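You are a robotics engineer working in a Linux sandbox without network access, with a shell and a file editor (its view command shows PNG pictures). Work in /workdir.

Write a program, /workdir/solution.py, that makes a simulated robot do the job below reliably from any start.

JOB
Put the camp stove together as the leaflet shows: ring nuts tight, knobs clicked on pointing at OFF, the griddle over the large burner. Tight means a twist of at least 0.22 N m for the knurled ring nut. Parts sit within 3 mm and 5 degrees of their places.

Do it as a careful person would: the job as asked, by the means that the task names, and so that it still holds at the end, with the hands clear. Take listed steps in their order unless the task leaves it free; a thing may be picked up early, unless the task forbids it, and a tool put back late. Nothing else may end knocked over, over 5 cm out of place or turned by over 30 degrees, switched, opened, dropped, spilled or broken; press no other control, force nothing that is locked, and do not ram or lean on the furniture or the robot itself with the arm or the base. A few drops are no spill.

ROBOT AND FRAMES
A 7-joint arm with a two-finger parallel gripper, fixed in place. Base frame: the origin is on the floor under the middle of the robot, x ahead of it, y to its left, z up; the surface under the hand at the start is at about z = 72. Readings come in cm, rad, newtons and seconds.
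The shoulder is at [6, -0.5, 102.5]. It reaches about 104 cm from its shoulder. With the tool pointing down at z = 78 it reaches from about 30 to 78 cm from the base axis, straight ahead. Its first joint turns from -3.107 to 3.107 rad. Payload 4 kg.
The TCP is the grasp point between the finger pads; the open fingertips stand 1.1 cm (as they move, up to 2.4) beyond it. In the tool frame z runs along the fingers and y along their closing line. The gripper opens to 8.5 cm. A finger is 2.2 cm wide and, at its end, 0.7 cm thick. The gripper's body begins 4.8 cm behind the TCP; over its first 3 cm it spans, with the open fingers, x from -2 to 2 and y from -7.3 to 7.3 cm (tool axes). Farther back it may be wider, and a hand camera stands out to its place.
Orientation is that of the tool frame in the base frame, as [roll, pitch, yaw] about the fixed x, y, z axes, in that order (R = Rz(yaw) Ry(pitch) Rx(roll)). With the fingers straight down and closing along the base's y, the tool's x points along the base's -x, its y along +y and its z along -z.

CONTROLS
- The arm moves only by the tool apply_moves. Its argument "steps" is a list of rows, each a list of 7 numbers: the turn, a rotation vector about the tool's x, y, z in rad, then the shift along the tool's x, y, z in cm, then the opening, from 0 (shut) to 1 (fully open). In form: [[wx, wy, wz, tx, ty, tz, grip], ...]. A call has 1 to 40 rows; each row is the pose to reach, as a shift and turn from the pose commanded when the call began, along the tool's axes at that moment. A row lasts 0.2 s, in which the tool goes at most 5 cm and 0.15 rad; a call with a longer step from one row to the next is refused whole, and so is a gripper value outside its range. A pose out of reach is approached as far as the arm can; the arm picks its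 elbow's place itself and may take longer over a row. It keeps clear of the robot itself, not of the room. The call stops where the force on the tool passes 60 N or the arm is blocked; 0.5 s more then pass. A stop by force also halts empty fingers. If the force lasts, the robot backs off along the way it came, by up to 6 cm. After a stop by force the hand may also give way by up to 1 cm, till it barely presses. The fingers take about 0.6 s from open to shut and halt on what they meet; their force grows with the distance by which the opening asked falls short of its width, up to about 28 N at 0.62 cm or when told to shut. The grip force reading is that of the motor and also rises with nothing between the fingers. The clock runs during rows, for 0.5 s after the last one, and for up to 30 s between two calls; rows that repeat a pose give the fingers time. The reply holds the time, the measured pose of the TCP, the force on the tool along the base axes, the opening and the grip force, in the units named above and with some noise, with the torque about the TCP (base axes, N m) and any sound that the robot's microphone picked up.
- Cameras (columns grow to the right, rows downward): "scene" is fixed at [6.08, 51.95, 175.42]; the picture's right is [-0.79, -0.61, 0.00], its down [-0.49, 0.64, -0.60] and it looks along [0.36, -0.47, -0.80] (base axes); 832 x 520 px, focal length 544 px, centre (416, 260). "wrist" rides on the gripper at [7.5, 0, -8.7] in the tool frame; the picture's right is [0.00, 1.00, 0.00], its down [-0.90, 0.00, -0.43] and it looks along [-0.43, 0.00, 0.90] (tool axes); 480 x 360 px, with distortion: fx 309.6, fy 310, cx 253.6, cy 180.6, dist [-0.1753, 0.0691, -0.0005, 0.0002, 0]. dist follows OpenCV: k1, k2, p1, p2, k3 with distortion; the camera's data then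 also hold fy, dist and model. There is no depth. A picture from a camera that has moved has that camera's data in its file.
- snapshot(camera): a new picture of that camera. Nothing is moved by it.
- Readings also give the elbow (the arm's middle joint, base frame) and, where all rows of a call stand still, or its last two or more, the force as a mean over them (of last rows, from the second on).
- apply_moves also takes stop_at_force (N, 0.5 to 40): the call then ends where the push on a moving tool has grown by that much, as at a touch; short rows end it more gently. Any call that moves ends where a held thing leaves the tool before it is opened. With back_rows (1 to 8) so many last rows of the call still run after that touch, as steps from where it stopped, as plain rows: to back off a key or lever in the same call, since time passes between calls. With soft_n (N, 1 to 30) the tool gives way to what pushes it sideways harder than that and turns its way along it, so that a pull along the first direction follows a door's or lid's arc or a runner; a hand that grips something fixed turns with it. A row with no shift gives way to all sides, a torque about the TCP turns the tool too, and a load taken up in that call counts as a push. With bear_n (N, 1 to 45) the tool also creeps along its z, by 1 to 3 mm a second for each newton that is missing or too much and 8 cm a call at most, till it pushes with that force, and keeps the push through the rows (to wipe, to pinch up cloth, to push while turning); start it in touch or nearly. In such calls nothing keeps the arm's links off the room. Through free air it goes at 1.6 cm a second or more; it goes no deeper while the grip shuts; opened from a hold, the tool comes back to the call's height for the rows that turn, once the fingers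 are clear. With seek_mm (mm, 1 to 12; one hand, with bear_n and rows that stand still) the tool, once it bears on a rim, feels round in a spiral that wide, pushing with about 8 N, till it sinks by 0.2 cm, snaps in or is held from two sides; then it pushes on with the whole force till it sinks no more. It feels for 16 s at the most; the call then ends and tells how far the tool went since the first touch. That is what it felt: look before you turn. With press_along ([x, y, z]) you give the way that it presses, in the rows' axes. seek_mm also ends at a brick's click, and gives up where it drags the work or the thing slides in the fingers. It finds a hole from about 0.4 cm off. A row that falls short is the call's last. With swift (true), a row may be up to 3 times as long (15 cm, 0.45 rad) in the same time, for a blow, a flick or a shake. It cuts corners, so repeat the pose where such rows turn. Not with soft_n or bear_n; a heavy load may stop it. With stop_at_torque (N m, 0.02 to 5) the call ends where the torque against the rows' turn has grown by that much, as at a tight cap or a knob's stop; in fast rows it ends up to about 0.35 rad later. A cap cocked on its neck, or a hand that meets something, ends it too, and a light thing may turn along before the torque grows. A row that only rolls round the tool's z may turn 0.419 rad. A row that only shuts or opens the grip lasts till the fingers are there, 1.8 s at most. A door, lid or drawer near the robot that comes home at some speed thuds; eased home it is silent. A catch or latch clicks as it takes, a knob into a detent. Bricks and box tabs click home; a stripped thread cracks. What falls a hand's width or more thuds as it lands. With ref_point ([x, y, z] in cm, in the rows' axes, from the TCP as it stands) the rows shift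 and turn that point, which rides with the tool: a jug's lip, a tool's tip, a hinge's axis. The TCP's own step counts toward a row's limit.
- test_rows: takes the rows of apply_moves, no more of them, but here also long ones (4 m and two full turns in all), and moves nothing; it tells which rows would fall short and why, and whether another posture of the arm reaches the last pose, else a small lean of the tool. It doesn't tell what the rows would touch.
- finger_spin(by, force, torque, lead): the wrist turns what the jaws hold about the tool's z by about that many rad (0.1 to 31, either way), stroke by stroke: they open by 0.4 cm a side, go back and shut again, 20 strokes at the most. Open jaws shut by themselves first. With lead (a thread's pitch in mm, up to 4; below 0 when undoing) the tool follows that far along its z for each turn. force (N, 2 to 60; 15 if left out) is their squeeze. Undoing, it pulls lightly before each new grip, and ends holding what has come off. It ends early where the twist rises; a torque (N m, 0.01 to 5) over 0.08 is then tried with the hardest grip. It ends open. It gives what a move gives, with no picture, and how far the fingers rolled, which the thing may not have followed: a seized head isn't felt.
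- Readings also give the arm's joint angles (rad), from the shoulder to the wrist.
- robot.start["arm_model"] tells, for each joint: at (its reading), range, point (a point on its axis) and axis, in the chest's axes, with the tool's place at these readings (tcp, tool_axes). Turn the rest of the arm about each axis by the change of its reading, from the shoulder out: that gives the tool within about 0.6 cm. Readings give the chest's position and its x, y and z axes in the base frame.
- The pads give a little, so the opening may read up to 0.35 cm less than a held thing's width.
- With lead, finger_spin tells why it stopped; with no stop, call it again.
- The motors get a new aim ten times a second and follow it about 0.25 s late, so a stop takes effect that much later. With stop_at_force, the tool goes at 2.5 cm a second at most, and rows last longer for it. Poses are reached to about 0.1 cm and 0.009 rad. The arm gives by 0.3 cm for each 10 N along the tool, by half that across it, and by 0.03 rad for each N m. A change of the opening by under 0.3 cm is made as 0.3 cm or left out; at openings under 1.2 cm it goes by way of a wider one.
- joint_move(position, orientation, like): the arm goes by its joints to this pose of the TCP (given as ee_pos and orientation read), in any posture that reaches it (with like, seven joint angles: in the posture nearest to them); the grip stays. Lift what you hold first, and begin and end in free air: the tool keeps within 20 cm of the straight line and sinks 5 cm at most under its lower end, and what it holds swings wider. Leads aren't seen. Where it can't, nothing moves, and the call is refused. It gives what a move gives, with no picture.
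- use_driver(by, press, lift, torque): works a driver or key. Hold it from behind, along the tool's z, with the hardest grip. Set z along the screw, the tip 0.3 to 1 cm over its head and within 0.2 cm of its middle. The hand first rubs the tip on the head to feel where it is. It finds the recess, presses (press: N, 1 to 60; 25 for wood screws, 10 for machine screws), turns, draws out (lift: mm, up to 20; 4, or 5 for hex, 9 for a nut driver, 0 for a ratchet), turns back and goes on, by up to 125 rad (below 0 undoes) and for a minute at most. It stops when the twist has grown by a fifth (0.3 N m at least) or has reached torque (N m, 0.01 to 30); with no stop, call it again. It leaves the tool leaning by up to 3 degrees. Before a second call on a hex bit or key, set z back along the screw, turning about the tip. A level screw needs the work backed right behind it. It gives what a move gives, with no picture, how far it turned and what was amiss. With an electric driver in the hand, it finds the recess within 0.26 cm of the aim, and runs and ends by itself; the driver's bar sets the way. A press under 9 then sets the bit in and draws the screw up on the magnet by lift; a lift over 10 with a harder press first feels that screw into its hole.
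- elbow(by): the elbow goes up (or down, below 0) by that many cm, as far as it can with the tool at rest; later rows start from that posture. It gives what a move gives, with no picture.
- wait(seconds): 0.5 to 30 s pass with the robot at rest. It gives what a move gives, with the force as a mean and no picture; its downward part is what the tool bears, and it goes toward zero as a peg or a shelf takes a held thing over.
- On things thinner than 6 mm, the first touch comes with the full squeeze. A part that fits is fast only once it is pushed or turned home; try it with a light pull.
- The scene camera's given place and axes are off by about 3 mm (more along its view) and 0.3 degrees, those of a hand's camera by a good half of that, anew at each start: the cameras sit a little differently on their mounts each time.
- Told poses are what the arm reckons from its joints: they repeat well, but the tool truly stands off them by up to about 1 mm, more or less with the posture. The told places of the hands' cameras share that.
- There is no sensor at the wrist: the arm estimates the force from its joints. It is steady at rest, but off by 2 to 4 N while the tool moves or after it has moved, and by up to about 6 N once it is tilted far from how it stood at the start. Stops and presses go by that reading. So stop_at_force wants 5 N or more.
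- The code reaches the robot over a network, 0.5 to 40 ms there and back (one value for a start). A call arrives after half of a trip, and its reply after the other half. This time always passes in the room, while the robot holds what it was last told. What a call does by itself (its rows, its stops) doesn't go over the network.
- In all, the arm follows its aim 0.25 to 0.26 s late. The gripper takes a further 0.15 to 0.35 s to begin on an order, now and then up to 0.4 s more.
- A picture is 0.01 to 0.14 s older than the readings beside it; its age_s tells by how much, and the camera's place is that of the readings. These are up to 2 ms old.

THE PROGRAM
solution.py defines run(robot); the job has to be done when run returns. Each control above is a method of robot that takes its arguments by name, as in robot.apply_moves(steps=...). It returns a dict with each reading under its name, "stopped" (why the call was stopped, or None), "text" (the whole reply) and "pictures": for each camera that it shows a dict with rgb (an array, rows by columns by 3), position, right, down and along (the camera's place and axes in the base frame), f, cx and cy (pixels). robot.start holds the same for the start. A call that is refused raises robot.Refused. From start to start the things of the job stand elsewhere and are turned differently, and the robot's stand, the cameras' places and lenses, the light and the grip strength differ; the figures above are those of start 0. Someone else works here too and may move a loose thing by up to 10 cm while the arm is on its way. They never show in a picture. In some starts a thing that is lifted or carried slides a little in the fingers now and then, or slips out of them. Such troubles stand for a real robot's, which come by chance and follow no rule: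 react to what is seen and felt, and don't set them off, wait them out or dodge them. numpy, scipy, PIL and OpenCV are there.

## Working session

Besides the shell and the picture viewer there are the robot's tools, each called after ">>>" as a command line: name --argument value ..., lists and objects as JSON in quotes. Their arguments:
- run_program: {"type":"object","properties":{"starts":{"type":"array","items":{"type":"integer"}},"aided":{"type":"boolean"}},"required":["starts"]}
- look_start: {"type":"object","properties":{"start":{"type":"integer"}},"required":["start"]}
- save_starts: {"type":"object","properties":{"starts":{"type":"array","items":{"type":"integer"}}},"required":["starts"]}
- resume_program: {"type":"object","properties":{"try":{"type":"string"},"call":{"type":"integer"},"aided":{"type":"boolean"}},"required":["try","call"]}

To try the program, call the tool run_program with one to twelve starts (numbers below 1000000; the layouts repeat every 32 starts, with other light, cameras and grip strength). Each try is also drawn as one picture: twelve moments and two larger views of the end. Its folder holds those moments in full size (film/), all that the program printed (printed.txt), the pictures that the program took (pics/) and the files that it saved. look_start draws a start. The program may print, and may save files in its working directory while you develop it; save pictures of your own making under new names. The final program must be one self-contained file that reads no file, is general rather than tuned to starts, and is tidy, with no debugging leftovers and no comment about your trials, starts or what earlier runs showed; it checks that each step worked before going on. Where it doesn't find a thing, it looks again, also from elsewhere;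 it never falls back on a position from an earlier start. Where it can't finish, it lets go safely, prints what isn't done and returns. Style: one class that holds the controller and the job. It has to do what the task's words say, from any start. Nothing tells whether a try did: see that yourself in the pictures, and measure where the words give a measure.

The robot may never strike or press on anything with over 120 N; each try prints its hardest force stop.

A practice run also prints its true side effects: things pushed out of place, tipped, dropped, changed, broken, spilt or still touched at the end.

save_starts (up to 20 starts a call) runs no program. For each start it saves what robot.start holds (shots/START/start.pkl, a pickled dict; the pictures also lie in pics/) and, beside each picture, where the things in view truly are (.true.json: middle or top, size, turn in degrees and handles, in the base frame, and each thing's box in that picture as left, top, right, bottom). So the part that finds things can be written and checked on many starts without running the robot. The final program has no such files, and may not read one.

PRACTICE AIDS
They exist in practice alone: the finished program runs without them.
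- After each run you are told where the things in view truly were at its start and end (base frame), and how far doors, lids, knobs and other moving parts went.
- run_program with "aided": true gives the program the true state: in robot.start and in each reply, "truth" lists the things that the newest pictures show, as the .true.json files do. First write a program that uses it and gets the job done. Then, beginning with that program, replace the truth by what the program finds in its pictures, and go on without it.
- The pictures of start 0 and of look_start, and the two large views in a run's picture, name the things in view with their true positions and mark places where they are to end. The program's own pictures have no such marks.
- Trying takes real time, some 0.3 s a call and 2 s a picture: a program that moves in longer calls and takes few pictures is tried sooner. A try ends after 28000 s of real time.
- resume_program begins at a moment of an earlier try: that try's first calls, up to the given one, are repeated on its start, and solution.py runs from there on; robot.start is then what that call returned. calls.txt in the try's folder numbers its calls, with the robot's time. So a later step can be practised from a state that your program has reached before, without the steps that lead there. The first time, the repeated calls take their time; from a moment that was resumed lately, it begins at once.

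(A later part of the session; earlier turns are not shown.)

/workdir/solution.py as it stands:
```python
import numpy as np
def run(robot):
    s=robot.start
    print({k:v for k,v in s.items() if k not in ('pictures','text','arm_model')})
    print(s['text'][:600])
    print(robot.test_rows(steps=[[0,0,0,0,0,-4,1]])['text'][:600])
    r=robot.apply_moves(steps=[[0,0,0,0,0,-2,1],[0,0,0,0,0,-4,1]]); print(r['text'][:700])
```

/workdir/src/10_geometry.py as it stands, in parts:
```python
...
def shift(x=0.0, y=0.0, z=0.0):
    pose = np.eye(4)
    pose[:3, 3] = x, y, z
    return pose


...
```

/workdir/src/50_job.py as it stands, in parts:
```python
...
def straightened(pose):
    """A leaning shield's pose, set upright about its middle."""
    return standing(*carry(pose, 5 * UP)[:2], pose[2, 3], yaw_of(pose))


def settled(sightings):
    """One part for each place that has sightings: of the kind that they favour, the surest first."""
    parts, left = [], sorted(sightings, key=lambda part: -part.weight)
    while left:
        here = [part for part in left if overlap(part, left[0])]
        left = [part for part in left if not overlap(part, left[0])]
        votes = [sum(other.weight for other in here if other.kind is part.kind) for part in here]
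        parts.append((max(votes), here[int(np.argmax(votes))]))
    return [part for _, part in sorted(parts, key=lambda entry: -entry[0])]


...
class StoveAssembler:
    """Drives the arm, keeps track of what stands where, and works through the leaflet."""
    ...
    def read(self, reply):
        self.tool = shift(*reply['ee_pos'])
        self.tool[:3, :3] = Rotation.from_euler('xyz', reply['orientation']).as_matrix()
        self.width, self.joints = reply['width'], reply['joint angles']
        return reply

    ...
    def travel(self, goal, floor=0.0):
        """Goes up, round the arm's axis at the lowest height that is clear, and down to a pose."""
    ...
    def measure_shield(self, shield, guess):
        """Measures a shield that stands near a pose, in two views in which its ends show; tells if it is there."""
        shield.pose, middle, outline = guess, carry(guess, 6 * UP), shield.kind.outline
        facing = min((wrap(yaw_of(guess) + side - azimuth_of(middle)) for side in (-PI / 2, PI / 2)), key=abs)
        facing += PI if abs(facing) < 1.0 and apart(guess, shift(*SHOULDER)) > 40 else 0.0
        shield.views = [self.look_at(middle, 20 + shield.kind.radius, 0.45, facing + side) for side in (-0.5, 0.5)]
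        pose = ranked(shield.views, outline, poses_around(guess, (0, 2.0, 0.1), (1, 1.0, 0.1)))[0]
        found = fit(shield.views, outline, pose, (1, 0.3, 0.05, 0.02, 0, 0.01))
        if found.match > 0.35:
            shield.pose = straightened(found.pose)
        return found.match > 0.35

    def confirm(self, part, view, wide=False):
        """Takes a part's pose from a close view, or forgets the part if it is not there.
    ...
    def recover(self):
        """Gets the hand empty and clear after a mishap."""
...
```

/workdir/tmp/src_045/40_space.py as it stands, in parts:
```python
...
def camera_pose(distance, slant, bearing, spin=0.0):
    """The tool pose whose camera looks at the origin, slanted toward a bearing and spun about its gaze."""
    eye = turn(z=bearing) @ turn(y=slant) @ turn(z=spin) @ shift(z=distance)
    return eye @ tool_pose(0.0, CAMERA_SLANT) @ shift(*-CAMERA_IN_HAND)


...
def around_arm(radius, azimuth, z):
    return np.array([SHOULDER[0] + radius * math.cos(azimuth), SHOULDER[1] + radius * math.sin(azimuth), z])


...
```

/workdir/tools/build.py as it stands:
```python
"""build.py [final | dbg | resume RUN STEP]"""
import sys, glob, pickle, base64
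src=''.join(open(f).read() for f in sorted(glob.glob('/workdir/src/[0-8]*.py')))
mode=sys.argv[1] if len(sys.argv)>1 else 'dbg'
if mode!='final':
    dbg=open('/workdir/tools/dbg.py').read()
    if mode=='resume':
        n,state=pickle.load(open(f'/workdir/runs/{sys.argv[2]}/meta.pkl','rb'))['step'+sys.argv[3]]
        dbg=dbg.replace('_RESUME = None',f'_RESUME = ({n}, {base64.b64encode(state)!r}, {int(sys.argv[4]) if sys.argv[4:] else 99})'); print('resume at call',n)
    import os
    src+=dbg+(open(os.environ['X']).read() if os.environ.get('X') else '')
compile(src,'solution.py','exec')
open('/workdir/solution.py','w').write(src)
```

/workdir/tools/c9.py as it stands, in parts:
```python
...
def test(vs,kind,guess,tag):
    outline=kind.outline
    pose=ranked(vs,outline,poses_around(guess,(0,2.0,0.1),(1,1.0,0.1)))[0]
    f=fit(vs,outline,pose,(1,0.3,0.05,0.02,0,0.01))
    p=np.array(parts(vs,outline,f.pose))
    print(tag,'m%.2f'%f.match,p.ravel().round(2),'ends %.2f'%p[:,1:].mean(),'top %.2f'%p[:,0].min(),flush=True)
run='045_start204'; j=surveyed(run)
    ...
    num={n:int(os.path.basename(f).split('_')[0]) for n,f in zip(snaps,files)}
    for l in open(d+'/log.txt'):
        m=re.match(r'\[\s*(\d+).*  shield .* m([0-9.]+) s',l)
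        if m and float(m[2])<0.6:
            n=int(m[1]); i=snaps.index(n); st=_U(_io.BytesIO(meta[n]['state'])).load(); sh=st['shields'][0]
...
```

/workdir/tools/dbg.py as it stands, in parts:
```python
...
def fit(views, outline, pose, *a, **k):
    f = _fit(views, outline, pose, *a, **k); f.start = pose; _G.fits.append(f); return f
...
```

```bash
cd /workdir && grep -H "SLIP" runs/0[234]*_start*/log.txt | sed 's/runs\///; s/\/log.txt//' | cut -c1-170; ls -d runs/0[234]*_start* | wc -l
```

```text
020_start115:[  51   96.3] SLIP drip bowl tool [71.13, -22.58, 86.98] since grip 3.9 moved [-0.08  0.   12.23]
020_start115:[  69  125.3] SLIP drip bowl tool [72.69, -19.44, 76.84] since grip 1.6 moved [ 0.02 -0.01  2.04]
022_start129:[ 228  730.3] SLIP small burner top tool [61.54, 23.63, 76.89] since grip 1.6 moved [0.01 0.01 2.06]
022_start130:[ 314  867.9] SLIP griddle tool [17.73, 45.02, 87.43] since grip 4.5 moved [ 7.84 -4.01 11.81]
022_start131:[  53  117.5] SLIP drip bowl tool [58.85, -38.27, 86.77] since grip 4.1 moved [-0.02 -0.02 11.98]
022_start131:[  72  161.9] SLIP drip bowl tool [56.09, -17.31, 87.38] since grip 4.7 moved [-0.6   4.36 12.62]
022_start131:[ 291  862.1] SLIP pan support tool [52.07, 47.81, 81.88] since grip 1.2 moved [ 0.05 -0.09  1.09]
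022_start131:[ 386 1019.3] SLIP griddle tool [39.8, 26.18, 86.29] since grip 4.1 moved [ 0.44 -1.99 10.7 ]
022_start131:[ 405 1050.0] SLIP griddle tool [33.86, 28.04, 82.04] since grip 3.3 moved [-0.03  0.03  6.34]
023_start144:[ 195  664.5] SLIP small flame ring tool [52.51, 24.52, 82.82] since grip 4.5 moved [-14.97  14.43   7.88]
023_start144:[ 349  903.5] SLIP griddle tool [15.17, 44.12, 78.71] since grip 1.7 moved [-0.05  0.01  3.01]
023_start145:[ 285  811.4] SLIP knob tool [49.6, 26.34, 89.09] since grip 6.4 moved [-11.72  12.54  14.  ]
023_start145:[ 304  852.7] SLIP knob tool [17.84, 48.5, 88.1] since grip 7.8 moved [ 23.5  -22.62  13.02]
024_start12:[ 297  616.8] SLIP drip bowl tool [68.29, -10.52, 87.08] since grip 3.9 moved [ 0.   -0.08 12.25]
024_start15:[ 183  419.3] SLIP small burner top tool [61.19, 46.39, 85.11] since grip 14.5 moved [ 6.05 72.68 10.75]
024_start15:[ 226  502.9] SLIP knob tool [53.66, 34.03, 88.61] since grip 6.5 moved [  9.66 -12.65  14.02]
024_start15:[ 262  569.2] SLIP drip bowl tool [68.59, -10.23, 76.8] since grip 1.7 moved [0.02 0.03 2.03]
025_start12:[ 349 1060.0] SLIP large flame ring tool [56.63, -24.16, 79.04] since grip 3.4 moved [3.58 9.45 4.33]
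025_start12:[ 394 1151.4] SLIP small flame ring tool [57.7, -14.29, 78.86] since grip 3.0 moved [-0.26  0.91  3.79]
025_start12:[ 469 1328.8] SLIP large burner top tool [61.06, -11.37, 77.98] since grip 6.9 moved [ 0.02 -0.01  3.99]
025_start12:[ 813 2065.9] SLIP griddle tool [40.13, 46.27, 81.8] since grip 3.6 moved [ 0.05 -0.02  6.14]
025_start13:[ 373 1074.7] SLIP small flame ring tool [49.46, -35.12, 76.88] since grip 1.9 moved [0.04 0.   2.01]
025_start13:[ 520 1385.3] SLIP pan support tool [51.97, -15.27, 92.34] since grip 8.1 moved [12.3  34.48 12.06]
025_start15:[ 173  520.3] SLIP ring nut tool [46.5, -12.48, 81.95] since grip 3.4 moved [ 0.02 -0.04  7.27]
025_start15:[ 453 1236.8] SLIP pan support tool [38.08, 60.03, 81.01] since grip 8.8 moved [-3.66 17.36  0.42]
025_start15:[ 730 1759.4] SLIP long wind shield tool [67.8, 12.54, 86.79] since grip 2.1 moved [ 0.09 -0.01  3.18]
026_start11:[  50  103.9] SLIP drip bowl tool [63.74, 25.4, 80.23] since grip 5.0 moved [-7.48  9.92  5.44]
026_start14:[  53  115.1] SLIP drip bowl tool [57.77, -7.63, 78.5] since grip 3.0 moved [-0.15  0.54  3.68]
026_start14:[ 258  793.1] SLIP large burner top tool [63.28, 55.96, 80.57] since grip 3.2 moved [ 0.05 -0.01  6.18]
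026_start16:[ 194  681.4] SLIP small flame ring tool [67.45, 10.42, 76.85] since grip 1.6 moved [-0.02  0.05  2.01]
026_start16:[ 278  832.4] SLIP pan support tool [14.99, 74.85, 91.0] since grip 4.2 moved [ 0.03  0.01 10.76]
026_start16:[ 305  891.1] SLIP pan support tool [14.31, 75.53, 91.41] since grip 4.1 moved [ 0.01 -0.07 11.04]
026_start6:[ 281  791.0] SLIP pan support tool [59.09, 29.46, 94.25] since grip 6.9 moved [  2.2  -17.57  13.98]
026_start7:[ 267  776.9] SLIP pan support tool [26.0, 53.04, 94.58] since grip 9.2 moved [ 33.52 -25.09  14.09]
027_start17:[ 158  697.5] SLIP ring nut tool [37.51, 34.35, 82.45] since grip 1.4 moved [0.16 0.08 2.7 ]
027_start17:[ 183  756.6] SLIP ring nut tool [37.55, 34.3, 82.42] since grip 1.3 moved [0.19 0.04 2.77]
027_start17:[ 208  814.1] SLIP ring nut tool [37.62, 34.01, 82.57] since grip 1.4 moved [ 0.2  -0.04  2.92]
027_start17:[ 233  870.7] SLIP ring nut tool [37.66, 33.99, 82.49] since grip 1.3 moved [0.22 0.11 2.83]
027_start17:[ 258  927.9] SLIP ring nut tool [37.68, 33.88, 82.65] since grip 1.4 moved [0.17 0.1  2.99]
027_start17:[ 283  984.6] SLIP ring nut tool [37.76, 33.84, 82.35] since grip 1.3 moved [0.17 0.07 2.43]
027_start17:[ 308 1039.6] SLIP ring nut tool [37.8, 33.87, 82.51] since grip 1.4 moved [0.18 0.09 2.82]
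028_start18:[ 284  835.0] SLIP pan support tool [22.79, 79.2, 89.26] since grip 3.7 moved [0.03 0.03 8.83]
028_start18:[ 386 1002.3] SLIP griddle tool [17.45, 51.07, 84.38] since grip 3.9 moved [0.08 0.04 8.68]
028_start20:[ 543 1317.9] SLIP None tool [28.48, -2.07, 94.97] since grip 3.6 moved [-1.33  0.83  2.49]
029_start147:[ 316  888.3] SLIP pan support tool [82.15, 37.04, 82.56] since grip 1.6 moved [0.01 0.11 2.11]
029_start148:[ 293  866.7] SLIP small burner top tool [39.01, -41.51, 78.86] since grip 3.9 moved [5.25 7.85 4.05]
029_start149:[ 162  644.8] SLIP small burner cup tool [53.68, -7.38, 86.72] since grip 6.0 moved [ 1.4  33.98 10.97]
029_start153:[ 190  699.8] SLIP small burner cup tool [48.6, 9.21, 77.67] since grip 1.9 moved [-0.02  0.03  1.9 ]
029_start153:[ 191  700.4] SLIP None tool [48.59, 9.2, 78.12] since grip 2.5 moved [-0.03  0.02  2.35]
029_start155:[ 235  727.7] SLIP large burner top tool [45.84, 12.91, 85.56] since grip 7.7 moved [ 17.32 -14.12  10.96]
029_start155:[ 280  816.0] SLIP pan support tool [52.46, 14.19, 93.15] since grip 6.7 moved [-18.32   8.42  12.86]
029_start155:[ 307  879.2] SLIP pan support tool [48.67, 10.07, 93.46] since grip 6.7 moved [-16.58 -13.98  13.05]
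033_start156:[  92  192.7] SLIP ring nut tool [23.89, -37.44, 82.34] since grip 3.3 moved [0.03 0.03 7.73]
033_start156:[ 122  261.0] SLIP ring nut tool [24.69, -37.78, 76.64] since grip 1.7 moved [-0.05 -0.05  1.97]
033_start156:[ 298  874.5] SLIP small burner top tool [15.84, -37.58, 83.68] since grip 4.2 moved [17.29  4.8   8.93]
033_start156:[ 408 1122.3] SLIP pan support tool [80.86, -14.91, 87.59] since grip 3.4 moved [ 0.02 -0.12  7.22]
033_start156:[ 491 1267.1] SLIP knob tool [63.56, 9.6, 89.13] since grip 4.6 moved [-0.68 -1.82 14.05]
033_start156:[ 557 1407.4] SLIP None tool [55.66, -6.9, 75.06] since grip 1.8 moved [-0.08  0.01  0.  ]
033_start2020:[  89  150.7] SLIP ring nut tool [49.74, 19.66, 76.6] since grip 1.6 moved [0.06 0.   1.94]
033_start2041:[ 190  686.5] SLIP small flame ring tool [64.23, 20.67, 76.87] since grip 1.6 moved [0.05 0.   1.99]
034_start156:[ 491 1267.4] SLIP knob tool [63.41, 9.19, 89.14] since grip 4.9 moved [-0.99 -2.19 14.05]
036_start156:[  55  126.9] SLIP knob tool [64.47, 9.68, 76.5] since grip 1.5 moved [-0.03 -0.02  2.03]
037_start160:[ 234  713.3] SLIP small burner top tool [47.08, -26.35, 81.76] since grip 3.3 moved [3.61 8.37 6.83]
037_start162:[ 215  695.5] SLIP large burner top tool [11.49, 57.75, 81.52] since grip 3.8 moved [12.2  -5.68  6.96]
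037_start163:[ 264  750.4] SLIP pan support tool [59.74, 17.47, 92.18] since grip 4.9 moved [-5.63 -5.45 11.87]
037_start164:[ 251  755.1] SLIP pan support tool [56.37, 62.09, 92.83] since grip 4.0 moved [-0.68 -1.02 12.39]
037_start165:[ 405  996.8] SLIP long wind shield tool [50.13, 53.68, 88.59] since grip 3.6 moved [-0.8  -0.04  4.99]
038_start167:[ 102  193.1] SLIP knob tool [21.7, 35.89, 83.38] since grip 25.2 moved [ 29.22 -25.23   8.38]
042_start170:[ 280  797.3] SLIP pan support tool [32.57, 61.46, 82.37] since grip 1.6 moved [0.08 0.08 2.04]
042_start171:[  54  106.6] SLIP drip bowl tool [60.6, 29.06, 80.99] since grip 4.9 moved [-10.81  13.07   6.19]
042_start171:[ 151  329.4] SLIP drip bowl tool [55.37, 29.22, 80.41] since grip 3.8 moved [-9.42  8.08  5.58]
042_start176:[ 310  832.3] SLIP knob tool [13.3, 53.36, 79.57] since grip 3.2 moved [ 8.85 -2.35  4.57]
042_start177:[ 203  691.4] SLIP small flame ring tool [50.59, 24.78, 80.71] since grip 3.0 moved [-4.47  4.55  5.69]
042_start177:[ 294  846.9] SLIP pan support tool [31.35, 44.37, 87.44] since grip 12.7 moved [  4.94 -19.13   7.16]
042_start179:[ 255  775.0] SLIP small burner top tool [55.67, -14.78, 83.29] since grip 4.0 moved [ 5.91 11.21  8.46]
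042_start179:[ 478 1210.8] SLIP short wind shield tool [74.48, -4.31, 86.23] since grip 1.7 moved [ 0.08 -0.02  2.66]
043_start182:[ 367  930.5] SLIP short wind shield tool [63.38, 9.89, 86.42] since grip 2.1 moved [ 0.07 -0.03  3.22]
043_start186:[ 199  675.8] SLIP small flame ring tool [64.15, 21.24, 78.84] since grip 2.9 moved [-3.06  2.99  3.93]
043_start188:[  75  170.3] SLIP drip bowl tool [24.48, -51.89, 79.74] since grip 3.9 moved [10.43 11.46  4.9 ]
043_start188:[ 284  856.6] SLIP pan support tool [43.59, -11.52, 93.28] since grip 6.8 moved [-20.39   0.92  12.89]
043_start188:[ 387 1063.7] SLIP knob tool [27.49, -35.98, 89.04] since grip 7.4 moved [19.6  17.14 13.97]
134
```

```bash
cd /workdir && cat tools/ed.py; grep -n "def \|^[A-Z]" src/35_fixtures.py | head -20; python3 - <<'EOF'
import re
p='/workdir/src/50_job.py'; s=open(p).read()
old='''        found = fit(shield.views, outline, pose, (1, 0.3, 0.05, 0.02, 0, 0.01))
        if found.match > 0.35:
            shield.pose = straightened(found.pose)
        return found.match > 0.35
'''
new='''        found = fit(shield.views, outline, pose, (1, 0.3, 0.05, 0.02, 0, 0.01))
        there = found.match > 0.35 and shows_an_end(shield.views, outline, found.pose)
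        if there:
            shield.pose = straightened(found.pose)
        return there
'''
assert old in s; s=s.replace(old,new)
old='''def settled(sightings):'''
new='''def shows_an_end(views, outline, pose):
    """Whether a view shows an upright end of a shield; its top edge alone looks like a rail of the rack."""
    ends = [outline[(outline[:, 5] > 0.5) & (side * outline[:, 0] > 0)] for side in (-1, 1)]
    return any(fit([view], end, pose, (0,) * 6, 1.5).match > 0.3 for view in views for end in ends)


def settled(sightings):'''
s=s.replace(old,new); open(p,'w').write(s)
EOF
sed -i "s/'top %.2f'%p\[:,0\].min(),/shows_an_end(vs,outline,f.pose),'max %.2f'%p[:,1:].max(),/; s/float(m\[2\])<0.6/True/" tools/c9.py; python3 tools/c9.py > tmp/c9.txt 2>&1; grep -c True tmp/c9.txt; grep False tmp/c9.txt; awk '{print $NF}' tmp/c9.txt | sort | head -14 | tr '\n' ' '
```

```text
def sub(f,a,b):
    s=open(f).read(); assert s.count(a)==1,(f,a,s.count(a)); open(f,'w').write(s.replace(a,b))
def between(f,a,b,new):
    s=open(f).read(); assert s.count(a)==1,(f,a,s.count(a)); i=s.index(a); j=s.index(b,i) if b else len(s); open(f,'w').write(s[:i]+new+s[j:])
G,O,H,V,F,S,T,J=['/workdir/src/'+n+'.py' for n in '10_geometry 20_outlines 25_hand 30_vision 35_fixtures 40_space 45_steps 50_job'.split()]
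D='/workdir/tools/dbg.py'
1:GREENNESS = np.float32([-2, 1, 1])
4:def make_mosaic(views, z=TABLE_Z + 3, cell=0.5):
17:def greener(mosaic, colour):
22:def box_distance(points, pose, half):
28:def find_patch(mosaic, channel, half):
42:def find_table(mosaic, stove):
57:def inside(hull, points):
65:def lock_on(views, outline, guesses, slack, slack_yaw):
78:def both_ways(pose, before=None):
83:def facing_views(views, pose, count=3):
85:    def off_centre(view):
256
FALSE m0.30 [0.57 0.08 0.05 0.3  0.   0.11] ends 0.06 False max 0.11
FALSE m0.31 [0.53 0.06 0.05 0.39 0.   0.05] ends 0.04 False max 0.06
FALSE m0.33 [0.55 0.12 0.04 0.33 0.   0.08] ends 0.06 False max 0.12
FALSE m0.35 [0.57 0.16 0.02 0.34 0.   0.05] ends 0.06 False max 0.16
FALSE m0.33 [0.57 0.1  0.04 0.32 0.   0.08] ends 0.06 False max 0.10
FALSE m0.31 [0.61 0.04 0.03 0.24 0.   0.11] ends 0.04 False max 0.11
FALSE m0.36 [0.56 0.13 0.09 0.44 0.   0.11] ends 0.08 False max 0.13
0.06 0.10 0.11 0.11 0.12 0.13 0.16 0.54 0.59 0.60 0.60 0.61 0.61 0.61 
```

```bash
cd /workdir && python3 tools/build.py final && cat >> solution.py <<'EOF'


def run(robot):
    j = StoveAssembler(robot)
    print(j.tool[:3, 3], j.joints)
    j.recover()
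    print(j.tool[:3, 3], j.joints)
    j.travel(shift(*around_arm(52.0, 0.5, TABLE_Z)) @ camera_pose(50.0, 0.0, 0.5 + PI / 2), 110.0)
    print(j.tool[:3, 3], j.joints)
EOF
```

```text
(no output)
```

>>> resume_program --try "045_start202" --call 341

```text
start 202: the program ran to its end; ended at 1089 s after 9 calls; force stops 0; side effects: none; picture: runs/047_start202/film.png
truly, at the start (base frame, cm): camp stove body middle [28.2, 31.2, 75.9], turned 137.0 degrees; drip bowl middle [60.9, 31.1, 72.7], turned -24.0 degrees; large burner cup middle [44.9, 18.2, 73.2], turned 5.0 degrees; large flame ring middle [48.7, 1.4, 72.7], turned 114.0 degrees; large burner top middle [5.0, 44.9, 72.6], turned -25.0 degrees; pan support middle [28.3, 61.3, 75.3], turned -44.0 degrees; drip bowl middle [77.1, 22.3, 72.7], turned -42.0 degrees; small burner cup middle [77.9, 8.3, 73.2], turned -16.0 degrees; small flame ring middle [58.7, 19.0, 72.7], turned -99.0 degrees; small burner top middle [67.1, 14.5, 72.6], turned -86.0 degrees; pan support middle [15.8, 71.3, 75.3], turned -28.0 degrees; short wind shield middle [41.7, 53.5, 78.0], turned -33.0 degrees; short wind shield middle [54.1, 45.4, 78.0], turned -33.0 degrees; long wind shield middle [50.2, 53.0, 78.0], turned -33.0 degrees; pitta griddle middle [13.5, 53.5, 73.8], turned -48.0 degrees; knurled ring nut middle [41.0, 9.1, 72.5], turned 113.0 degrees
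truly, at the end (base frame, cm): camp stove body middle [28.1, 31.3, 75.9], turned 137.0 degrees; drip bowl middle [32.7, 25.7, 77.7], turned -81.0 degrees; large burner cup middle [32.8, 25.6, 79.8], turned -23.0 degrees; large flame ring middle [48.7, 1.4, 72.7], turned 114.0 degrees; pan support middle [28.3, 61.3, 75.3], turned -44.0 degrees; drip bowl middle [22.1, 35.3, 77.7], turned 20.0 degrees; small burner cup middle [59.8, 34.0, 73.7], turned -133.0 degrees; small flame ring middle [58.7, 19.0, 72.7], turned -99.0 degrees; small burner top middle [67.1, 14.5, 72.6], turned -86.0 degrees; pan support middle [15.8, 71.3, 75.3], turned -28.0 degrees; short wind shield middle [41.7, 53.5, 78.0], turned -33.0 degrees; short wind shield middle [54.1, 45.4, 78.0], turned -33.0 degrees; long wind shield middle [50.2, 53.0, 78.0], turned -33.0 degrees; pitta griddle middle [13.5, 53.5, 73.8], turned -48.0 degrees; knurled ring nut middle [22.2, 35.4, 77.8], turned 179.0 degrees; control knob middle [62.6, 0.8, 73.1], turned -145.0 degrees
[-21.9   62.74  92.55] [1.895, 1.194, -1.141, 0.572, 1.299, 1.731, -2.702]
[ 13.14  41.43 115.97] [1.192, -0.028, -0.199, 1.599, -0.007, 1.173, 0.01]
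[ 53.03  22.24 110.76] [0.192, 0.579, 0.005, 0.962, -0.436, 1.731, 1.84]
```

```bash
cd /workdir && python3 tools/build.py final && awk 'length>120{print FILENAME": "FNR}' solution.py; python3 -m pyflakes solution.py 2>&1 | head; python3 - <<'EOF'
import ast,re
s=open('/workdir/solution.py').read(); t=ast.parse(s)
names=set()
for n in ast.walk(t):
    if isinstance(n,(ast.FunctionDef,ast.ClassDef)): names.add(n.name)
for n in t.body:
    if isinstance(n,ast.Assign):
        for x in ast.walk(n):
            if isinstance(x,ast.Name) and isinstance(x.ctx,ast.Store): names.add(x.id)
print([n for n in names if len(re.findall(r'\b'+n+r'\b',s))<2])
print(len(s.splitlines()), [l for l in s.splitlines() if 'print(' in l or 'open(' in l or 'truth' in l])
EOF
rm -rf tmp/src_048; cp -r src tmp/src_048; cp solution.py tmp/final_048.py
```

```text
python3.13: No module named pyflakes
['__init__']
1850 ["            print(f'Stopped, because {trouble}. Not fitted:', ', '.join(step.kind.name for step in steps))"]
```

>>> run_program --starts '[205,206,207,208,209,210,211,212,213,214,215,216]'

```text
start 205: the program ran to its end; ended at 1116 s after 459 calls; force stops 0; side effects: none; picture: runs/048_start205/film.png
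truly, at the start (base frame, cm): camp stove body middle [44.6, 0.0, 75.9], turned -90.0 degrees; drip bowl middle [64.1, -19.4, 72.7], turned -101.0 degrees; large burner cup middle [28.5, -36.5, 73.2], turned 10.0 degrees; large flame ring middle [37.5, -37.1, 72.7], turned -32.0 degrees; large burner top middle [28.5, 18.9, 72.6], turned 179.0 degrees; pan support middle [53.8, 25.3, 75.3], turned -84.0 degrees; drip bowl middle [62.2, -37.5, 72.7], turned 44.0 degrees; small burner cup middle [29.2, -0.1, 73.2], turned -153.0 degrees; small flame ring middle [49.5, -35.0, 72.7], turned -54.0 degrees; small burner top middle [29.8, -19.8, 72.6], turned 113.0 degrees; pan support middle [71.9, 29.5, 75.3], turned -24.0 degrees; short wind shield middle [61.7, 9.2, 78.0], turned -82.0 degrees; short wind shield middle [63.7, -5.5, 78.0], turned -82.0 degrees; long wind shield middle [66.9, 2.4, 78.0], turned -82.0 degrees; pitta griddle middle [40.2, 22.6, 73.8], turned 88.0 degrees; knurled ring nut middle [40.5, -24.0, 72.5], turned -100.0 degrees
truly, at the end (base frame, cm): camp stove body middle [44.6, 0.0, 75.9], turned -90.0 degrees; drip bowl middle [45.6, -7.1, 77.7], turned -180.0 degrees; pan support middle [45.7, -7.1, 80.3], turned -90.0 degrees; drip bowl middle [45.6, 7.3, 77.7], turned 90.0 degrees; small burner cup middle [45.7, -7.2, 79.8], turned -167.0 degrees; small flame ring middle [45.7, -7.2, 81.2], turned -24.0 degrees; small burner top middle [45.7, -7.1, 82.0], turned 144.0 degrees; pan support middle [45.6, 7.2, 80.3], turned 0.0 degrees; short wind shield middle [46.0, 13.9, 82.0], turned 0.0 degrees; short wind shield middle [46.0, -14.1, 82.0], turned 0.0 degrees; long wind shield middle [52.8, 0.0, 82.0], turned -90.0 degrees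; pitta griddle middle [45.6, 7.3, 84.7], turned 90.0 degrees; knurled ring nut middle [45.6, -7.2, 77.8], turned -72.0 degrees; control knob middle [36.4, 4.0, 78.4], turned -90.0 degrees; control knob middle [36.4, -4.0, 78.4], turned -90.0 degrees; slotted shield stand middle [65.2, 2.2, 73.4], turned -82.0 degrees

start 206: the program ran to its end; ended at 1151 s after 483 calls; force stops 0; side effects: none; picture: runs/048_start206/film.png
truly, at the start (base frame, cm): camp stove body middle [40.1, 11.9, 75.9], turned -97.0 degrees; drip bowl middle [58.5, -12.7, 72.7], turned -95.0 degrees; large burner cup middle [34.1, -12.3, 73.2], turned 122.0 degrees; large flame ring middle [38.7, -33.5, 72.7], turned 74.0 degrees; large burner top middle [63.5, 56.7, 72.6], turned 13.0 degrees; pan support middle [77.9, 40.4, 75.3], turned 61.0 degrees; drip bowl middle [58.5, -25.0, 72.7], turned -90.0 degrees; small burner cup middle [31.4, -32.7, 73.2], turned -89.0 degrees; small flame ring middle [36.4, -26.2, 72.7], turned 93.0 degrees; small burner top middle [59.7, -33.2, 72.6], turned 7.0 degrees; pan support middle [41.9, 52.5, 75.3], turned -88.0 degrees; short wind shield middle [59.6, 25.7, 78.0], turned -88.0 degrees; short wind shield middle [60.2, 10.9, 78.0], turned -88.0 degrees; long wind shield middle [64.1, 18.5, 78.0], turned -88.0 degrees; pitta griddle middle [50.3, 37.9, 73.8], turned -179.0 degrees; knurled ring nut middle [41.6, -11.2, 72.5], turned 43.0 degrees
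truly, at the end (base frame, cm): camp stove body middle [40.1, 11.9, 75.9], turned -97.0 degrees; drip bowl middle [42.0, 18.9, 77.7], turned -58.0 degrees; pan support middle [42.1, 19.0, 80.3], turned -7.0 degrees; drip bowl middle [40.2, 4.7, 77.7], turned -83.0 degrees; small burner cup middle [40.3, 4.6, 79.8], turned -32.0 degrees; small flame ring middle [40.3, 4.6, 81.2], turned 144.0 degrees; small burner top middle [40.3, 4.6, 82.0], turned 75.0 degrees; pan support middle [40.1, 4.7, 80.3], turned -97.0 degrees; short wind shield middle [43.3, 25.8, 82.0], turned -7.0 degrees; short wind shield middle [39.7, -2.2, 82.0], turned -7.0 degrees; long wind shield middle [48.3, 10.9, 82.0], turned -97.0 degrees; pitta griddle middle [42.0, 18.9, 84.7], turned -97.0 degrees; knurled ring nut middle [40.2, 4.6, 77.8], turned 62.0 degrees; control knob middle [31.5, 8.9, 78.4], turned -101.0 degrees; control knob middle [32.5, 16.9, 78.4], turned -97.0 degrees; slotted shield stand middle [62.4, 18.4, 73.4], turned -88.0 degrees

start 207: the program ran to its end; ended at 1033 s after 431 calls; force stops 0; side effects: none; picture: runs/048_start207/film.png
truly, at the start (base frame, cm): camp stove body middle [45.3, 10.0, 75.9], turned 82.0 degrees; drip bowl middle [67.7, -14.8, 72.7], turned -102.0 degrees; large burner cup middle [57.0, -42.0, 73.2], turned -14.0 degrees; large flame ring middle [45.0, -22.7, 72.7], turned -88.0 degrees; large burner top middle [37.2, 45.1, 72.6], turned -155.0 degrees; pan support middle [67.1, 34.8, 75.3], turned -97.0 degrees; drip bowl middle [66.8, -27.8, 72.7], turned -22.0 degrees; small burner cup middle [38.5, -29.8, 73.2], turned 81.0 degrees; small flame ring middle [67.1, -5.3, 72.7], turned 5.0 degrees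; small burner top middle [56.1, -25.3, 72.6], turned -134.0 degrees; pan support middle [73.1, 52.1, 75.3], turned 14.0 degrees; short wind shield middle [62.9, 19.9, 78.0], turned -89.0 degrees; short wind shield middle [63.1, 5.1, 78.0], turned -89.0 degrees; long wind shield middle [67.2, 12.5, 78.0], turned -89.0 degrees; pitta griddle middle [46.2, 33.7, 73.8], turned -91.0 degrees; knurled ring nut middle [46.5, -12.5, 72.5], turned 143.0 degrees
truly, at the end (base frame, cm): camp stove body middle [45.3, 10.0, 75.9], turned 81.0 degrees; drip bowl middle [43.3, 3.0, 77.7], turned -110.0 degrees; pan support middle [43.2, 3.1, 80.3], turned -99.0 degrees; drip bowl middle [45.4, 17.2, 77.7], turned 29.0 degrees; small burner cup middle [45.4, 17.2, 79.8], turned 147.0 degrees; small flame ring middle [45.4, 17.2, 81.2], turned 62.0 degrees; small burner top middle [45.4, 17.2, 82.0], turned -83.0 degrees; pan support middle [45.5, 17.2, 80.3], turned -98.0 degrees; short wind shield middle [41.9, -3.7, 82.0], turned -9.0 degrees; short wind shield middle [46.0, 24.1, 82.0], turned -9.0 degrees; long wind shield middle [37.2, 11.2, 82.0], turned 81.0 degrees; pitta griddle middle [43.2, 3.1, 84.7], turned -99.0 degrees; knurled ring nut middle [45.4, 17.3, 77.8], turned -160.0 degrees; control knob middle [52.8, 4.8, 78.4], turned 81.0 degrees; control knob middle [54.0, 12.7, 78.4], turned 81.0 degrees; slotted shield stand middle [65.5, 12.5, 73.4], turned -89.0 degrees

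start 208: the program ran to its end; ended at 1194 s after 505 calls; force stops 0; side effects: none; picture: runs/048_start208/film.png
truly, at the start (base frame, cm): camp stove body middle [34.7, 28.0, 75.9], turned 135.0 degrees; drip bowl middle [66.2, 23.6, 72.7], turned -51.0 degrees; large burner cup middle [63.3, -6.4, 73.2], turned 123.0 degrees; large flame ring middle [49.9, 2.6, 72.7], turned 93.0 degrees; large burner top middle [5.3, 44.0, 72.6], turned 106.0 degrees; pan support middle [35.5, 64.7, 75.3], turned 165.0 degrees; drip bowl middle [78.1, 14.7, 72.7], turned -130.0 degrees; small burner cup middle [58.9, 50.3, 73.2], turned -151.0 degrees; small flame ring middle [67.4, 10.2, 72.7], turned 93.0 degrees; small burner top middle [84.1, 7.7, 72.6], turned -44.0 degrees; pan support middle [19.1, 74.4, 75.3], turned -138.0 degrees; short wind shield middle [41.8, 46.8, 78.0], turned -54.0 degrees; short wind shield middle [50.4, 34.7, 78.0], turned -54.0 degrees; long wind shield middle [49.6, 43.2, 78.0], turned -54.0 degrees; pitta griddle middle [18.0, 48.4, 73.8], turned -36.0 degrees; knurled ring nut middle [45.1, 8.2, 72.5], turned 131.0 degrees
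truly, at the end (base frame, cm): camp stove body middle [34.7, 28.0, 75.9], turned 135.0 degrees; drip bowl middle [28.9, 32.4, 77.7], turned -20.0 degrees; pan support middle [28.9, 32.4, 80.3], turned 135.0 degrees; drip bowl middle [39.1, 22.3, 77.7], turned -145.0 degrees; small burner cup middle [28.9, 32.4, 79.8], turned -69.0 degrees; small flame ring middle [29.0, 32.5, 81.2], turned 139.0 degrees; small burner top middle [28.9, 32.5, 82.0], turned 13.0 degrees; pan support middle [39.2, 22.2, 80.3], turned 136.0 degrees; short wind shield middle [43.8, 17.0, 82.0], turned 45.0 degrees; short wind shield middle [24.0, 36.8, 82.0], turned 45.0 degrees; long wind shield middle [29.0, 22.3, 82.0], turned -45.0 degrees; pitta griddle middle [39.0, 22.2, 84.7], turned -45.0 degrees; knurled ring nut middle [28.9, 32.4, 77.8], turned -168.0 degrees; control knob middle [43.3, 31.0, 78.4], turned 136.0 degrees; control knob middle [37.7, 36.7, 78.4], turned 134.0 degrees; slotted shield stand middle [47.8, 41.9, 73.4], turned -54.0 degrees

start 209: the program ran to its end; ended at 1101 s after 458 calls; force stops 0; side effects: none; picture: runs/048_start209/film.png
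truly, at the start (base frame, cm): camp stove body middle [31.5, 38.6, 75.9], turned -45.0 degrees; drip bowl middle [58.8, 33.9, 72.7], turned -11.0 degrees; large burner cup middle [46.4, 11.1, 73.2], turned 45.0 degrees; large flame ring middle [49.5, 1.8, 72.7], turned 132.0 degrees; large burner top middle [31.7, 69.9, 72.6], turned -145.0 degrees; pan support middle [22.2, 63.9, 75.3], turned -51.0 degrees; drip bowl middle [72.2, 16.7, 72.7], turned -63.0 degrees; small burner cup middle [57.8, -5.9, 73.2], turned 73.0 degrees; small flame ring middle [55.0, 20.3, 72.7], turned -51.0 degrees; small burner top middle [65.4, 7.9, 72.6], turned 58.0 degrees; pan support middle [10.1, 77.4, 75.3], turned -154.0 degrees; short wind shield middle [38.5, 56.3, 78.0], turned -43.0 degrees; short wind shield middle [49.3, 46.2, 78.0], turned -43.0 degrees; long wind shield middle [46.8, 54.4, 78.0], turned -43.0 degrees; pitta griddle middle [8.5, 56.6, 73.8], turned -113.0 degrees; knurled ring nut middle [30.2, 20.4, 72.5], turned -34.0 degrees
truly, at the end (base frame, cm): camp stove body middle [31.5, 38.6, 75.9], turned -45.0 degrees; drip bowl middle [37.2, 34.2, 77.7], turned -56.0 degrees; pan support middle [37.3, 34.3, 80.3], turned -45.0 degrees; drip bowl middle [27.2, 44.5, 77.7], turned -34.0 degrees; small burner cup middle [37.3, 34.3, 79.8], turned 133.0 degrees; small flame ring middle [37.4, 34.2, 81.2], turned -16.0 degrees; small burner top middle [37.4, 34.2, 82.0], turned 99.0 degrees; pan support middle [27.2, 44.4, 80.3], turned -135.0 degrees; short wind shield middle [22.7, 49.5, 82.0], turned 45.0 degrees; short wind shield middle [42.3, 29.9, 82.0], turned 45.0 degrees; long wind shield middle [37.3, 44.4, 82.0], turned -45.0 degrees;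 pitta griddle middle [27.2, 44.4, 84.7], turned -45.0 degrees; control knob middle [22.9, 35.6, 78.4], turned -45.0 degrees; knurled ring nut middle [37.3, 34.2, 77.8], turned 52.0 degrees; control knob middle [28.5, 30.0, 78.4], turned -45.0 degrees; slotted shield stand middle [45.8, 53.3, 73.4], turned -43.0 degrees

start 210: the program ran to its end; ended at 1079 s after 447 calls; force stops 0; side effects: none; picture: runs/048_start210/film.png
truly, at the start (base frame, cm): camp stove body middle [38.6, 38.6, 75.9], turned -45.0 degrees; drip bowl middle [66.9, 32.6, 72.7], turned -38.0 degrees; large burner cup middle [54.3, 14.8, 73.2], turned 50.0 degrees; large flame ring middle [59.0, 1.4, 72.7], turned -111.0 degrees; large burner top middle [8.1, 68.1, 72.6], turned -126.0 degrees; pan support middle [39.8, 71.3, 75.3], turned 79.0 degrees; drip bowl middle [78.8, 19.1, 72.7], turned 159.0 degrees; small burner cup middle [26.5, 29.6, 73.2], turned -84.0 degrees; small flame ring middle [59.4, 20.3, 72.7], turned 172.0 degrees; small burner top middle [51.3, 4.5, 72.6], turned 36.0 degrees; pan support middle [18.9, 80.7, 75.3], turned -65.0 degrees; short wind shield middle [45.2, 53.8, 78.0], turned -47.0 degrees; short wind shield middle [55.2, 42.9, 78.0], turned -47.0 degrees; long wind shield middle [53.3, 51.2, 78.0], turned -47.0 degrees; pitta griddle middle [19.9, 55.5, 73.8], turned -29.0 degrees; knurled ring nut middle [44.8, 12.6, 72.5], turned -164.0 degrees
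truly, at the end (base frame, cm): camp stove body middle [38.6, 38.6, 75.9], turned -45.0 degrees; drip bowl middle [34.1, 44.4, 77.7], turned -67.0 degrees; pan support middle [44.3, 34.2, 80.3], turned 45.0 degrees; drip bowl middle [44.4, 34.3, 77.7], turned -172.0 degrees; small burner cup middle [44.4, 34.3, 79.8], turned -99.0 degrees; small flame ring middle [44.4, 34.3, 81.2], turned -173.0 degrees; small burner top middle [44.4, 34.3, 82.0], turned 78.0 degrees; pan support middle [34.2, 44.5, 80.3], turned -45.0 degrees; short wind shield middle [29.7, 49.6, 82.0], turned 45.0 degrees; short wind shield middle [49.5, 29.8, 82.0], turned 45.0 degrees; long wind shield middle [44.5, 44.6, 82.0], turned -45.0 degrees; pitta griddle middle [34.2, 44.4, 84.7], turned -45.0 degrees; knurled ring nut middle [44.4, 34.3, 77.8], turned -112.0 degrees; control knob middle [35.6, 30.0, 78.4], turned -45.0 degrees; control knob middle [30.0, 35.7, 78.4], turned -45.0 degrees; slotted shield stand middle [51.9, 50.0, 73.4], turned -47.0 degrees

start 211: the program ran to its end; ended at 1274 s after 537 calls; force stops 0; side effects: none; picture: runs/048_start211/film.png
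truly, at the start (base frame, cm): camp stove body middle [59.6, 10.0, 75.9], turned -89.0 degrees; drip bowl middle [88.0, 13.7, 72.7], turned -69.0 degrees; large burner cup middle [43.5, 11.8, 73.2], turned -37.0 degrees; large flame ring middle [48.1, -17.5, 72.7], turned 23.0 degrees; large burner top middle [50.1, 58.2, 72.6], turned -154.0 degrees; pan support middle [84.7, 33.7, 75.3], turned -101.0 degrees; drip bowl middle [75.4, -24.5, 72.7], turned -15.0 degrees; small burner cup middle [60.2, -18.0, 73.2], turned -75.0 degrees; small flame ring middle [65.9, -24.0, 72.7], turned -91.0 degrees; small burner top middle [49.7, -26.0, 72.6], turned -165.0 degrees; pan support middle [73.4, 53.6, 75.3], turned 101.0 degrees; short wind shield middle [74.2, 10.5, 78.0], turned -90.0 degrees; short wind shield middle [74.1, -4.3, 78.0], turned -90.0 degrees; long wind shield middle [78.4, 3.1, 78.0], turned -90.0 degrees; pitta griddle middle [57.9, 34.7, 73.8], turned 15.0 degrees; knurled ring nut middle [45.0, -4.2, 72.5], turned -107.0 degrees
truly, at the end (base frame, cm): camp stove body middle [59.6, 10.0, 75.9], turned -89.0 degrees; drip bowl middle [60.6, 2.7, 77.7], turned -102.0 degrees; pan support middle [60.5, 17.2, 80.3], turned -180.0 degrees; drip bowl middle [60.5, 17.1, 77.7], turned 21.0 degrees; small burner cup middle [60.6, 2.8, 79.8], turned -49.0 degrees; small burner top middle [60.6, 2.9, 82.0], turned -172.0 degrees; pan support middle [60.7, 2.8, 80.3], turned 1.0 degrees; short wind shield middle [60.7, 24.0, 82.0], turned 1.0 degrees; short wind shield middle [61.1, -4.0, 82.0], turned 1.0 degrees; long wind shield middle [67.8, 10.2, 82.0], turned -89.0 degrees; pitta griddle middle [60.4, 17.2, 84.7], turned 91.0 degrees; knurled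 ring nut middle [60.7, 2.8, 77.8], turned -119.0 degrees; control knob middle [51.4, 5.9, 78.4], turned -90.0 degrees; control knob middle [51.3, 13.9, 78.4], turned -90.0 degrees; slotted shield stand middle [75.7, 3.1, 73.4], turned -90.0 degrees

start 212: the program ran to its end; ended at 1019 s after 429 calls; force stops 0; side effects: none; picture: runs/048_start212/film.png
truly, at the start (base frame, cm): camp stove body middle [38.0, -3.5, 75.9], turned 86.0 degrees; drip bowl middle [59.6, -28.0, 72.7], turned -73.0 degrees; large burner cup middle [42.8, -57.5, 73.2], turned 9.0 degrees; large flame ring middle [36.2, -38.3, 72.7], turned 6.0 degrees; large burner top middle [44.8, 35.4, 72.6], turned -88.0 degrees; pan support middle [57.0, 18.5, 75.3], turned -90.0 degrees; drip bowl middle [56.9, -51.9, 72.7], turned 105.0 degrees; small burner cup middle [44.8, -34.9, 73.2], turned -76.0 degrees; small flame ring middle [33.7, -30.5, 72.7], turned -110.0 degrees; small burner top middle [33.9, -49.4, 72.6], turned -44.0 degrees; pan support middle [57.3, 34.7, 75.3], turned -120.0 degrees; short wind shield middle [60.0, 3.3, 78.0], turned -65.0 degrees; short wind shield middle [66.3, -10.1, 78.0], turned -65.0 degrees; long wind shield middle [66.9, -1.6, 78.0], turned -65.0 degrees; pitta griddle middle [40.5, 21.0, 73.8], turned -89.0 degrees; knurled ring nut middle [37.1, -24.1, 72.5], turned 26.0 degrees
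truly, at the end (base frame, cm): camp stove body middle [38.0, -3.6, 75.9], turned 86.0 degrees; drip bowl middle [37.4, 3.7, 77.7], turned -31.0 degrees; pan support middle [37.4, 3.8, 80.3], turned -94.0 degrees; drip bowl middle [36.5, -10.6, 77.7], turned 87.0 degrees; small burner cup middle [37.5, 3.6, 79.8], turned -16.0 degrees; small flame ring middle [37.6, 3.6, 81.2], turned -54.0 degrees; small burner top middle [37.6, 3.7, 82.0], turned 31.0 degrees; pan support middle [36.5, -10.7, 80.3], turned 176.0 degrees; short wind shield middle [35.7, -17.4, 82.0], turned -4.0 degrees; short wind shield middle [37.6, 10.5, 82.0], turned -4.0 degrees; long wind shield middle [29.8, -3.0, 82.0], turned -94.0 degrees; pitta griddle middle [36.4, -10.7, 84.7], turned 86.0 degrees; knurled ring nut middle [37.5, 3.7, 77.8], turned 73.0 degrees; control knob middle [45.9, -8.1, 78.4], turned 86.0 degrees; knurled ring nut middle [36.5, -10.7, 77.8], turned -106.0 degrees; control knob middle [46.4, -0.1, 78.4], turned 86.0 degrees

start 213: the program ran to its end; ended at 1087 s after 453 calls; force stops 0; side effects: none; picture: runs/048_start213/film.png
truly, at the start (base frame, cm): camp stove body middle [49.6, 10.0, 75.9], turned -90.0 degrees; drip bowl middle [65.2, -14.3, 72.7], turned -93.0 degrees; large burner cup middle [48.9, -11.1, 73.2], turned -33.0 degrees; large flame ring middle [37.2, -35.9, 72.7], turned -56.0 degrees; large burner top middle [47.0, 50.0, 72.6], turned -98.0 degrees; pan support middle [76.0, 29.3, 75.3], turned 102.0 degrees; drip bowl middle [56.5, -27.8, 72.7], turned -91.0 degrees; small burner cup middle [52.1, -41.5, 73.2], turned -99.0 degrees; small flame ring middle [47.0, -18.7, 72.7], turned -99.0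 degrees; small burner top middle [42.5, -25.4, 72.6], turned -5.0 degrees; pan support middle [72.4, 48.7, 75.3], turned 64.0 degrees; short wind shield middle [67.4, 14.9, 78.0], turned -96.0 degrees; short wind shield middle [65.9, 0.2, 78.0], turned -96.0 degrees; long wind shield middle [70.8, 7.1, 78.0], turned -96.0 degrees; pitta griddle middle [53.8, 33.9, 73.8], turned -178.0 degrees; knurled ring nut middle [35.2, -7.9, 72.5], turned 4.0 degrees
truly, at the end (base frame, cm): camp stove body middle [49.6, 10.0, 75.9], turned -90.0 degrees; drip bowl middle [50.7, 17.2, 77.7], turned -63.0 degrees; pan support middle [50.6, 17.2, 80.3], turned 90.0 degrees; drip bowl middle [50.6, 2.8, 77.7], turned -61.0 degrees; small burner cup middle [50.7, 2.8, 79.8], turned -58.0 degrees; small flame ring middle [50.7, 2.8, 81.2], turned -76.0 degrees; small burner top middle [50.7, 2.9, 82.0], turned 37.0 degrees; pan support middle [50.6, 2.9, 80.3], turned 90.0 degrees; short wind shield middle [51.0, 24.2, 82.0], turned 0.0 degrees; short wind shield middle [61.6, 0.0, 77.2], turned -90.0 degrees; long wind shield middle [71.3, 7.1, 78.0], turned -96.0 degrees; pitta griddle middle [50.6, 17.3, 84.7], turned -90.0 degrees; knurled ring nut middle [50.6, 2.8, 77.8], turned 51.0 degrees; control knob middle [41.4, 14.0, 78.4], turned -90.0 degrees; control knob middle [41.4, 6.0, 78.4], turned -90.0 degrees; slotted shield stand middle [68.9, 7.3, 73.4], turned -96.0 degrees
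Stopped, because no short wind shield was found. Not fitted: short wind shield, long wind shield

start 214: the program ran to its end; ended at 1098 s after 463 calls; force stops 0; side effects: none; picture: runs/048_start214/film.png
truly, at the start (base frame, cm): camp stove body middle [43.2, 0.2, 75.9], turned -92.0 degrees; drip bowl middle [62.9, -22.6, 72.7], turned -109.0 degrees; large burner cup middle [31.5, -34.8, 73.2], turned 9.0 degrees; large flame ring middle [32.5, -43.2, 72.7], turned 67.0 degrees; large burner top middle [38.9, 46.8, 72.6], turned -33.0 degrees; pan support middle [61.6, 28.3, 75.3], turned -126.0 degrees; drip bowl middle [55.4, -43.9, 72.7], turned -118.0 degrees; small burner cup middle [29.4, -23.2, 73.2], turned 158.0 degrees; small flame ring middle [44.6, -33.9, 72.7], turned -83.0 degrees; small burner top middle [37.9, -27.0, 72.6], turned 23.0 degrees; pan support middle [52.8, 47.1, 75.3], turned 166.0 degrees; short wind shield middle [63.2, 10.0, 78.0], turned -100.0 degrees; short wind shield middle [60.6, -4.6, 78.0], turned -100.0 degrees; long wind shield middle [66.1, 2.0, 78.0], turned -100.0 degrees; pitta griddle middle [44.2, 26.4, 73.8], turned -83.0 degrees; knurled ring nut middle [36.1, -19.5, 72.5], turned -59.0 degrees
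truly, at the end (base frame, cm): camp stove body middle [43.2, 0.2, 75.9], turned -92.0 degrees; drip bowl middle [43.9, -6.9, 77.7], turned 141.0 degrees; pan support middle [43.9, -7.0, 80.3], turned 178.0 degrees; drip bowl middle [44.5, 7.4, 77.7], turned -74.0 degrees; small burner cup middle [44.0, -7.1, 79.8], turned -167.0 degrees; small burner top middle [44.1, -7.2, 82.0], turned 49.0 degrees; pan support middle [44.5, 7.3, 80.3], turned 178.0 degrees; short wind shield middle [45.1, 14.3, 82.0], turned -2.0 degrees; short wind shield middle [44.0, -13.9, 82.0], turned -2.0 degrees; long wind shield middle [51.4, -0.2, 82.0], turned -92.0 degrees; pitta griddle middle [44.4, 7.3, 84.7], turned -92.0 degrees; knurled ring nut middle [44.0, -7.0, 77.8], turned -19.0 degrees; control knob middle [35.2, 4.5, 78.4], turned -92.0 degrees; control knob middle [34.9, -3.5, 78.4], turned -92.0 degrees; slotted shield stand middle [64.1, 2.3, 73.4], turned -100.0 degrees

start 215: the program ran to its end; ended at 1182 s after 491 calls; force stops 0; side effects: none; picture: runs/048_start215/film.png
truly, at the start (base frame, cm): camp stove body middle [29.1, 44.0, 75.9], turned -41.0 degrees; drip bowl middle [56.8, 43.2, 72.7], turned -147.0 degrees; large burner cup middle [51.5, 21.3, 73.2], turned -32.0 degrees; large flame ring middle [39.7, 10.3, 72.7], turned -149.0 degrees; large burner top middle [12.6, 79.8, 72.6], turned -102.0 degrees; pan support middle [23.7, 71.1, 75.3], turned -45.0 degrees; drip bowl middle [53.6, 7.8, 72.7], turned -1.0 degrees; small burner cup middle [70.0, 23.8, 73.2], turned 110.0 degrees; small flame ring middle [56.2, 29.7, 72.7], turned 74.0 degrees; small burner top middle [43.9, 28.4, 72.6], turned -166.0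 degrees; pan support middle [-2.4, 77.4, 75.3], turned -112.0 degrees; short wind shield middle [34.7, 61.7, 78.0], turned -33.0 degrees; short wind shield middle [47.2, 53.7, 78.0], turned -33.0 degrees; long wind shield middle [43.2, 61.3, 78.0], turned -33.0 degrees; pitta griddle middle [8.8, 63.3, 73.8], turned -65.0 degrees; knurled ring nut middle [39.8, 20.5, 72.5], turned -83.0 degrees
truly, at the end (base frame, cm): camp stove body middle [29.1, 44.0, 75.9], turned -41.0 degrees; drip bowl middle [35.2, 40.0, 77.7], turned 172.0 degrees; large burner cup middle [24.4, 49.5, 79.8], turned 32.0 degrees; pan support middle [35.2, 40.0, 80.3], turned -41.0 degrees; drip bowl middle [24.3, 49.5, 77.7], turned 18.0 degrees; small burner cup middle [35.1, 40.0, 79.8], turned -56.0 degrees; small burner top middle [35.2, 40.0, 82.0], turned -146.0 degrees; pan support middle [24.3, 49.5, 80.3], turned -131.0 degrees; short wind shield middle [19.4, 54.2, 82.0], turned 49.0 degrees; short wind shield middle [40.4, 36.0, 82.0], turned 49.0 degrees; long wind shield middle [34.5, 50.2, 82.0], turned -41.0 degrees; pitta griddle middle [24.3, 49.5, 84.7], turned -41.0 degrees; knurled ring nut middle [35.2, 40.0, 77.8], turned -38.0 degrees; control knob middle [20.7, 40.4, 78.4], turned -41.0 degrees; knurled ring nut middle [24.3, 49.4, 77.8], turned -11.0 degrees; control knob middle [26.8, 35.2, 78.4], turned -41.0 degrees

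start 216: the program ran to its end; ended at 1150 s after 489 calls; force stops 0; side effects: none; picture: runs/048_start216/film.png
truly, at the start (base frame, cm): camp stove body middle [36.6, 34.4, 75.9], turned -46.0 degrees; drip bowl middle [68.5, 28.6, 72.7], turned 134.0 degrees; large burner cup middle [73.3, 8.9, 73.2], turned 85.0 degrees; large flame ring middle [64.5, -4.7, 72.7], turned -138.0 degrees; large burner top middle [12.5, 67.5, 72.6], turned 38.0 degrees; pan support middle [39.3, 63.1, 75.3], turned 74.0 degrees; drip bowl middle [80.6, 17.6, 72.7], turned 34.0 degrees; small burner cup middle [56.2, 12.7, 73.2], turned 145.0 degrees; small flame ring middle [67.4, 16.0, 72.7], turned 61.0 degrees; small burner top middle [61.3, 7.5, 72.6], turned 75.0 degrees; pan support middle [22.7, 76.5, 75.3], turned 1.0 degrees; short wind shield middle [49.3, 51.3, 78.0], turned -60.0 degrees; short wind shield middle [56.6, 38.4, 78.0], turned -60.0 degrees; long wind shield middle [56.6, 47.0, 78.0], turned -60.0 degrees; pitta griddle middle [17.9, 48.8, 73.8], turned -45.0 degrees; knurled ring nut middle [47.4, 14.6, 72.5], turned 36.0 degrees
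truly, at the end (base frame, cm): camp stove body middle [36.6, 34.5, 75.9], turned -46.0 degrees; drip bowl middle [32.4, 40.3, 77.7], turned 163.0 degrees; pan support middle [42.4, 30.1, 80.3], turned 45.0 degrees; drip bowl middle [42.4, 30.1, 77.7], turned 47.0 degrees; small flame ring middle [42.3, 29.9, 81.2], turned 90.0 degrees; small burner top middle [42.3, 29.9, 82.0], turned 116.0 degrees; pan support middle [32.4, 40.4, 80.3], turned -46.0 degrees; short wind shield middle [27.8, 45.5, 82.0], turned 44.0 degrees; short wind shield middle [47.1, 25.5, 82.0], turned 44.0 degrees; long wind shield middle [42.5, 40.2, 82.0], turned -46.0 degrees; pitta griddle middle [32.3, 40.3, 84.7], turned -46.0 degrees; knurled ring nut middle [32.3, 40.4, 77.8], turned 58.0 degrees; control knob middle [33.5, 25.9, 78.4], turned -47.0 degrees; control knob middle [27.9, 31.7, 78.4], turned -46.0 degrees; slotted shield stand middle [54.7, 45.9, 73.4], turned -61.0 degrees
```

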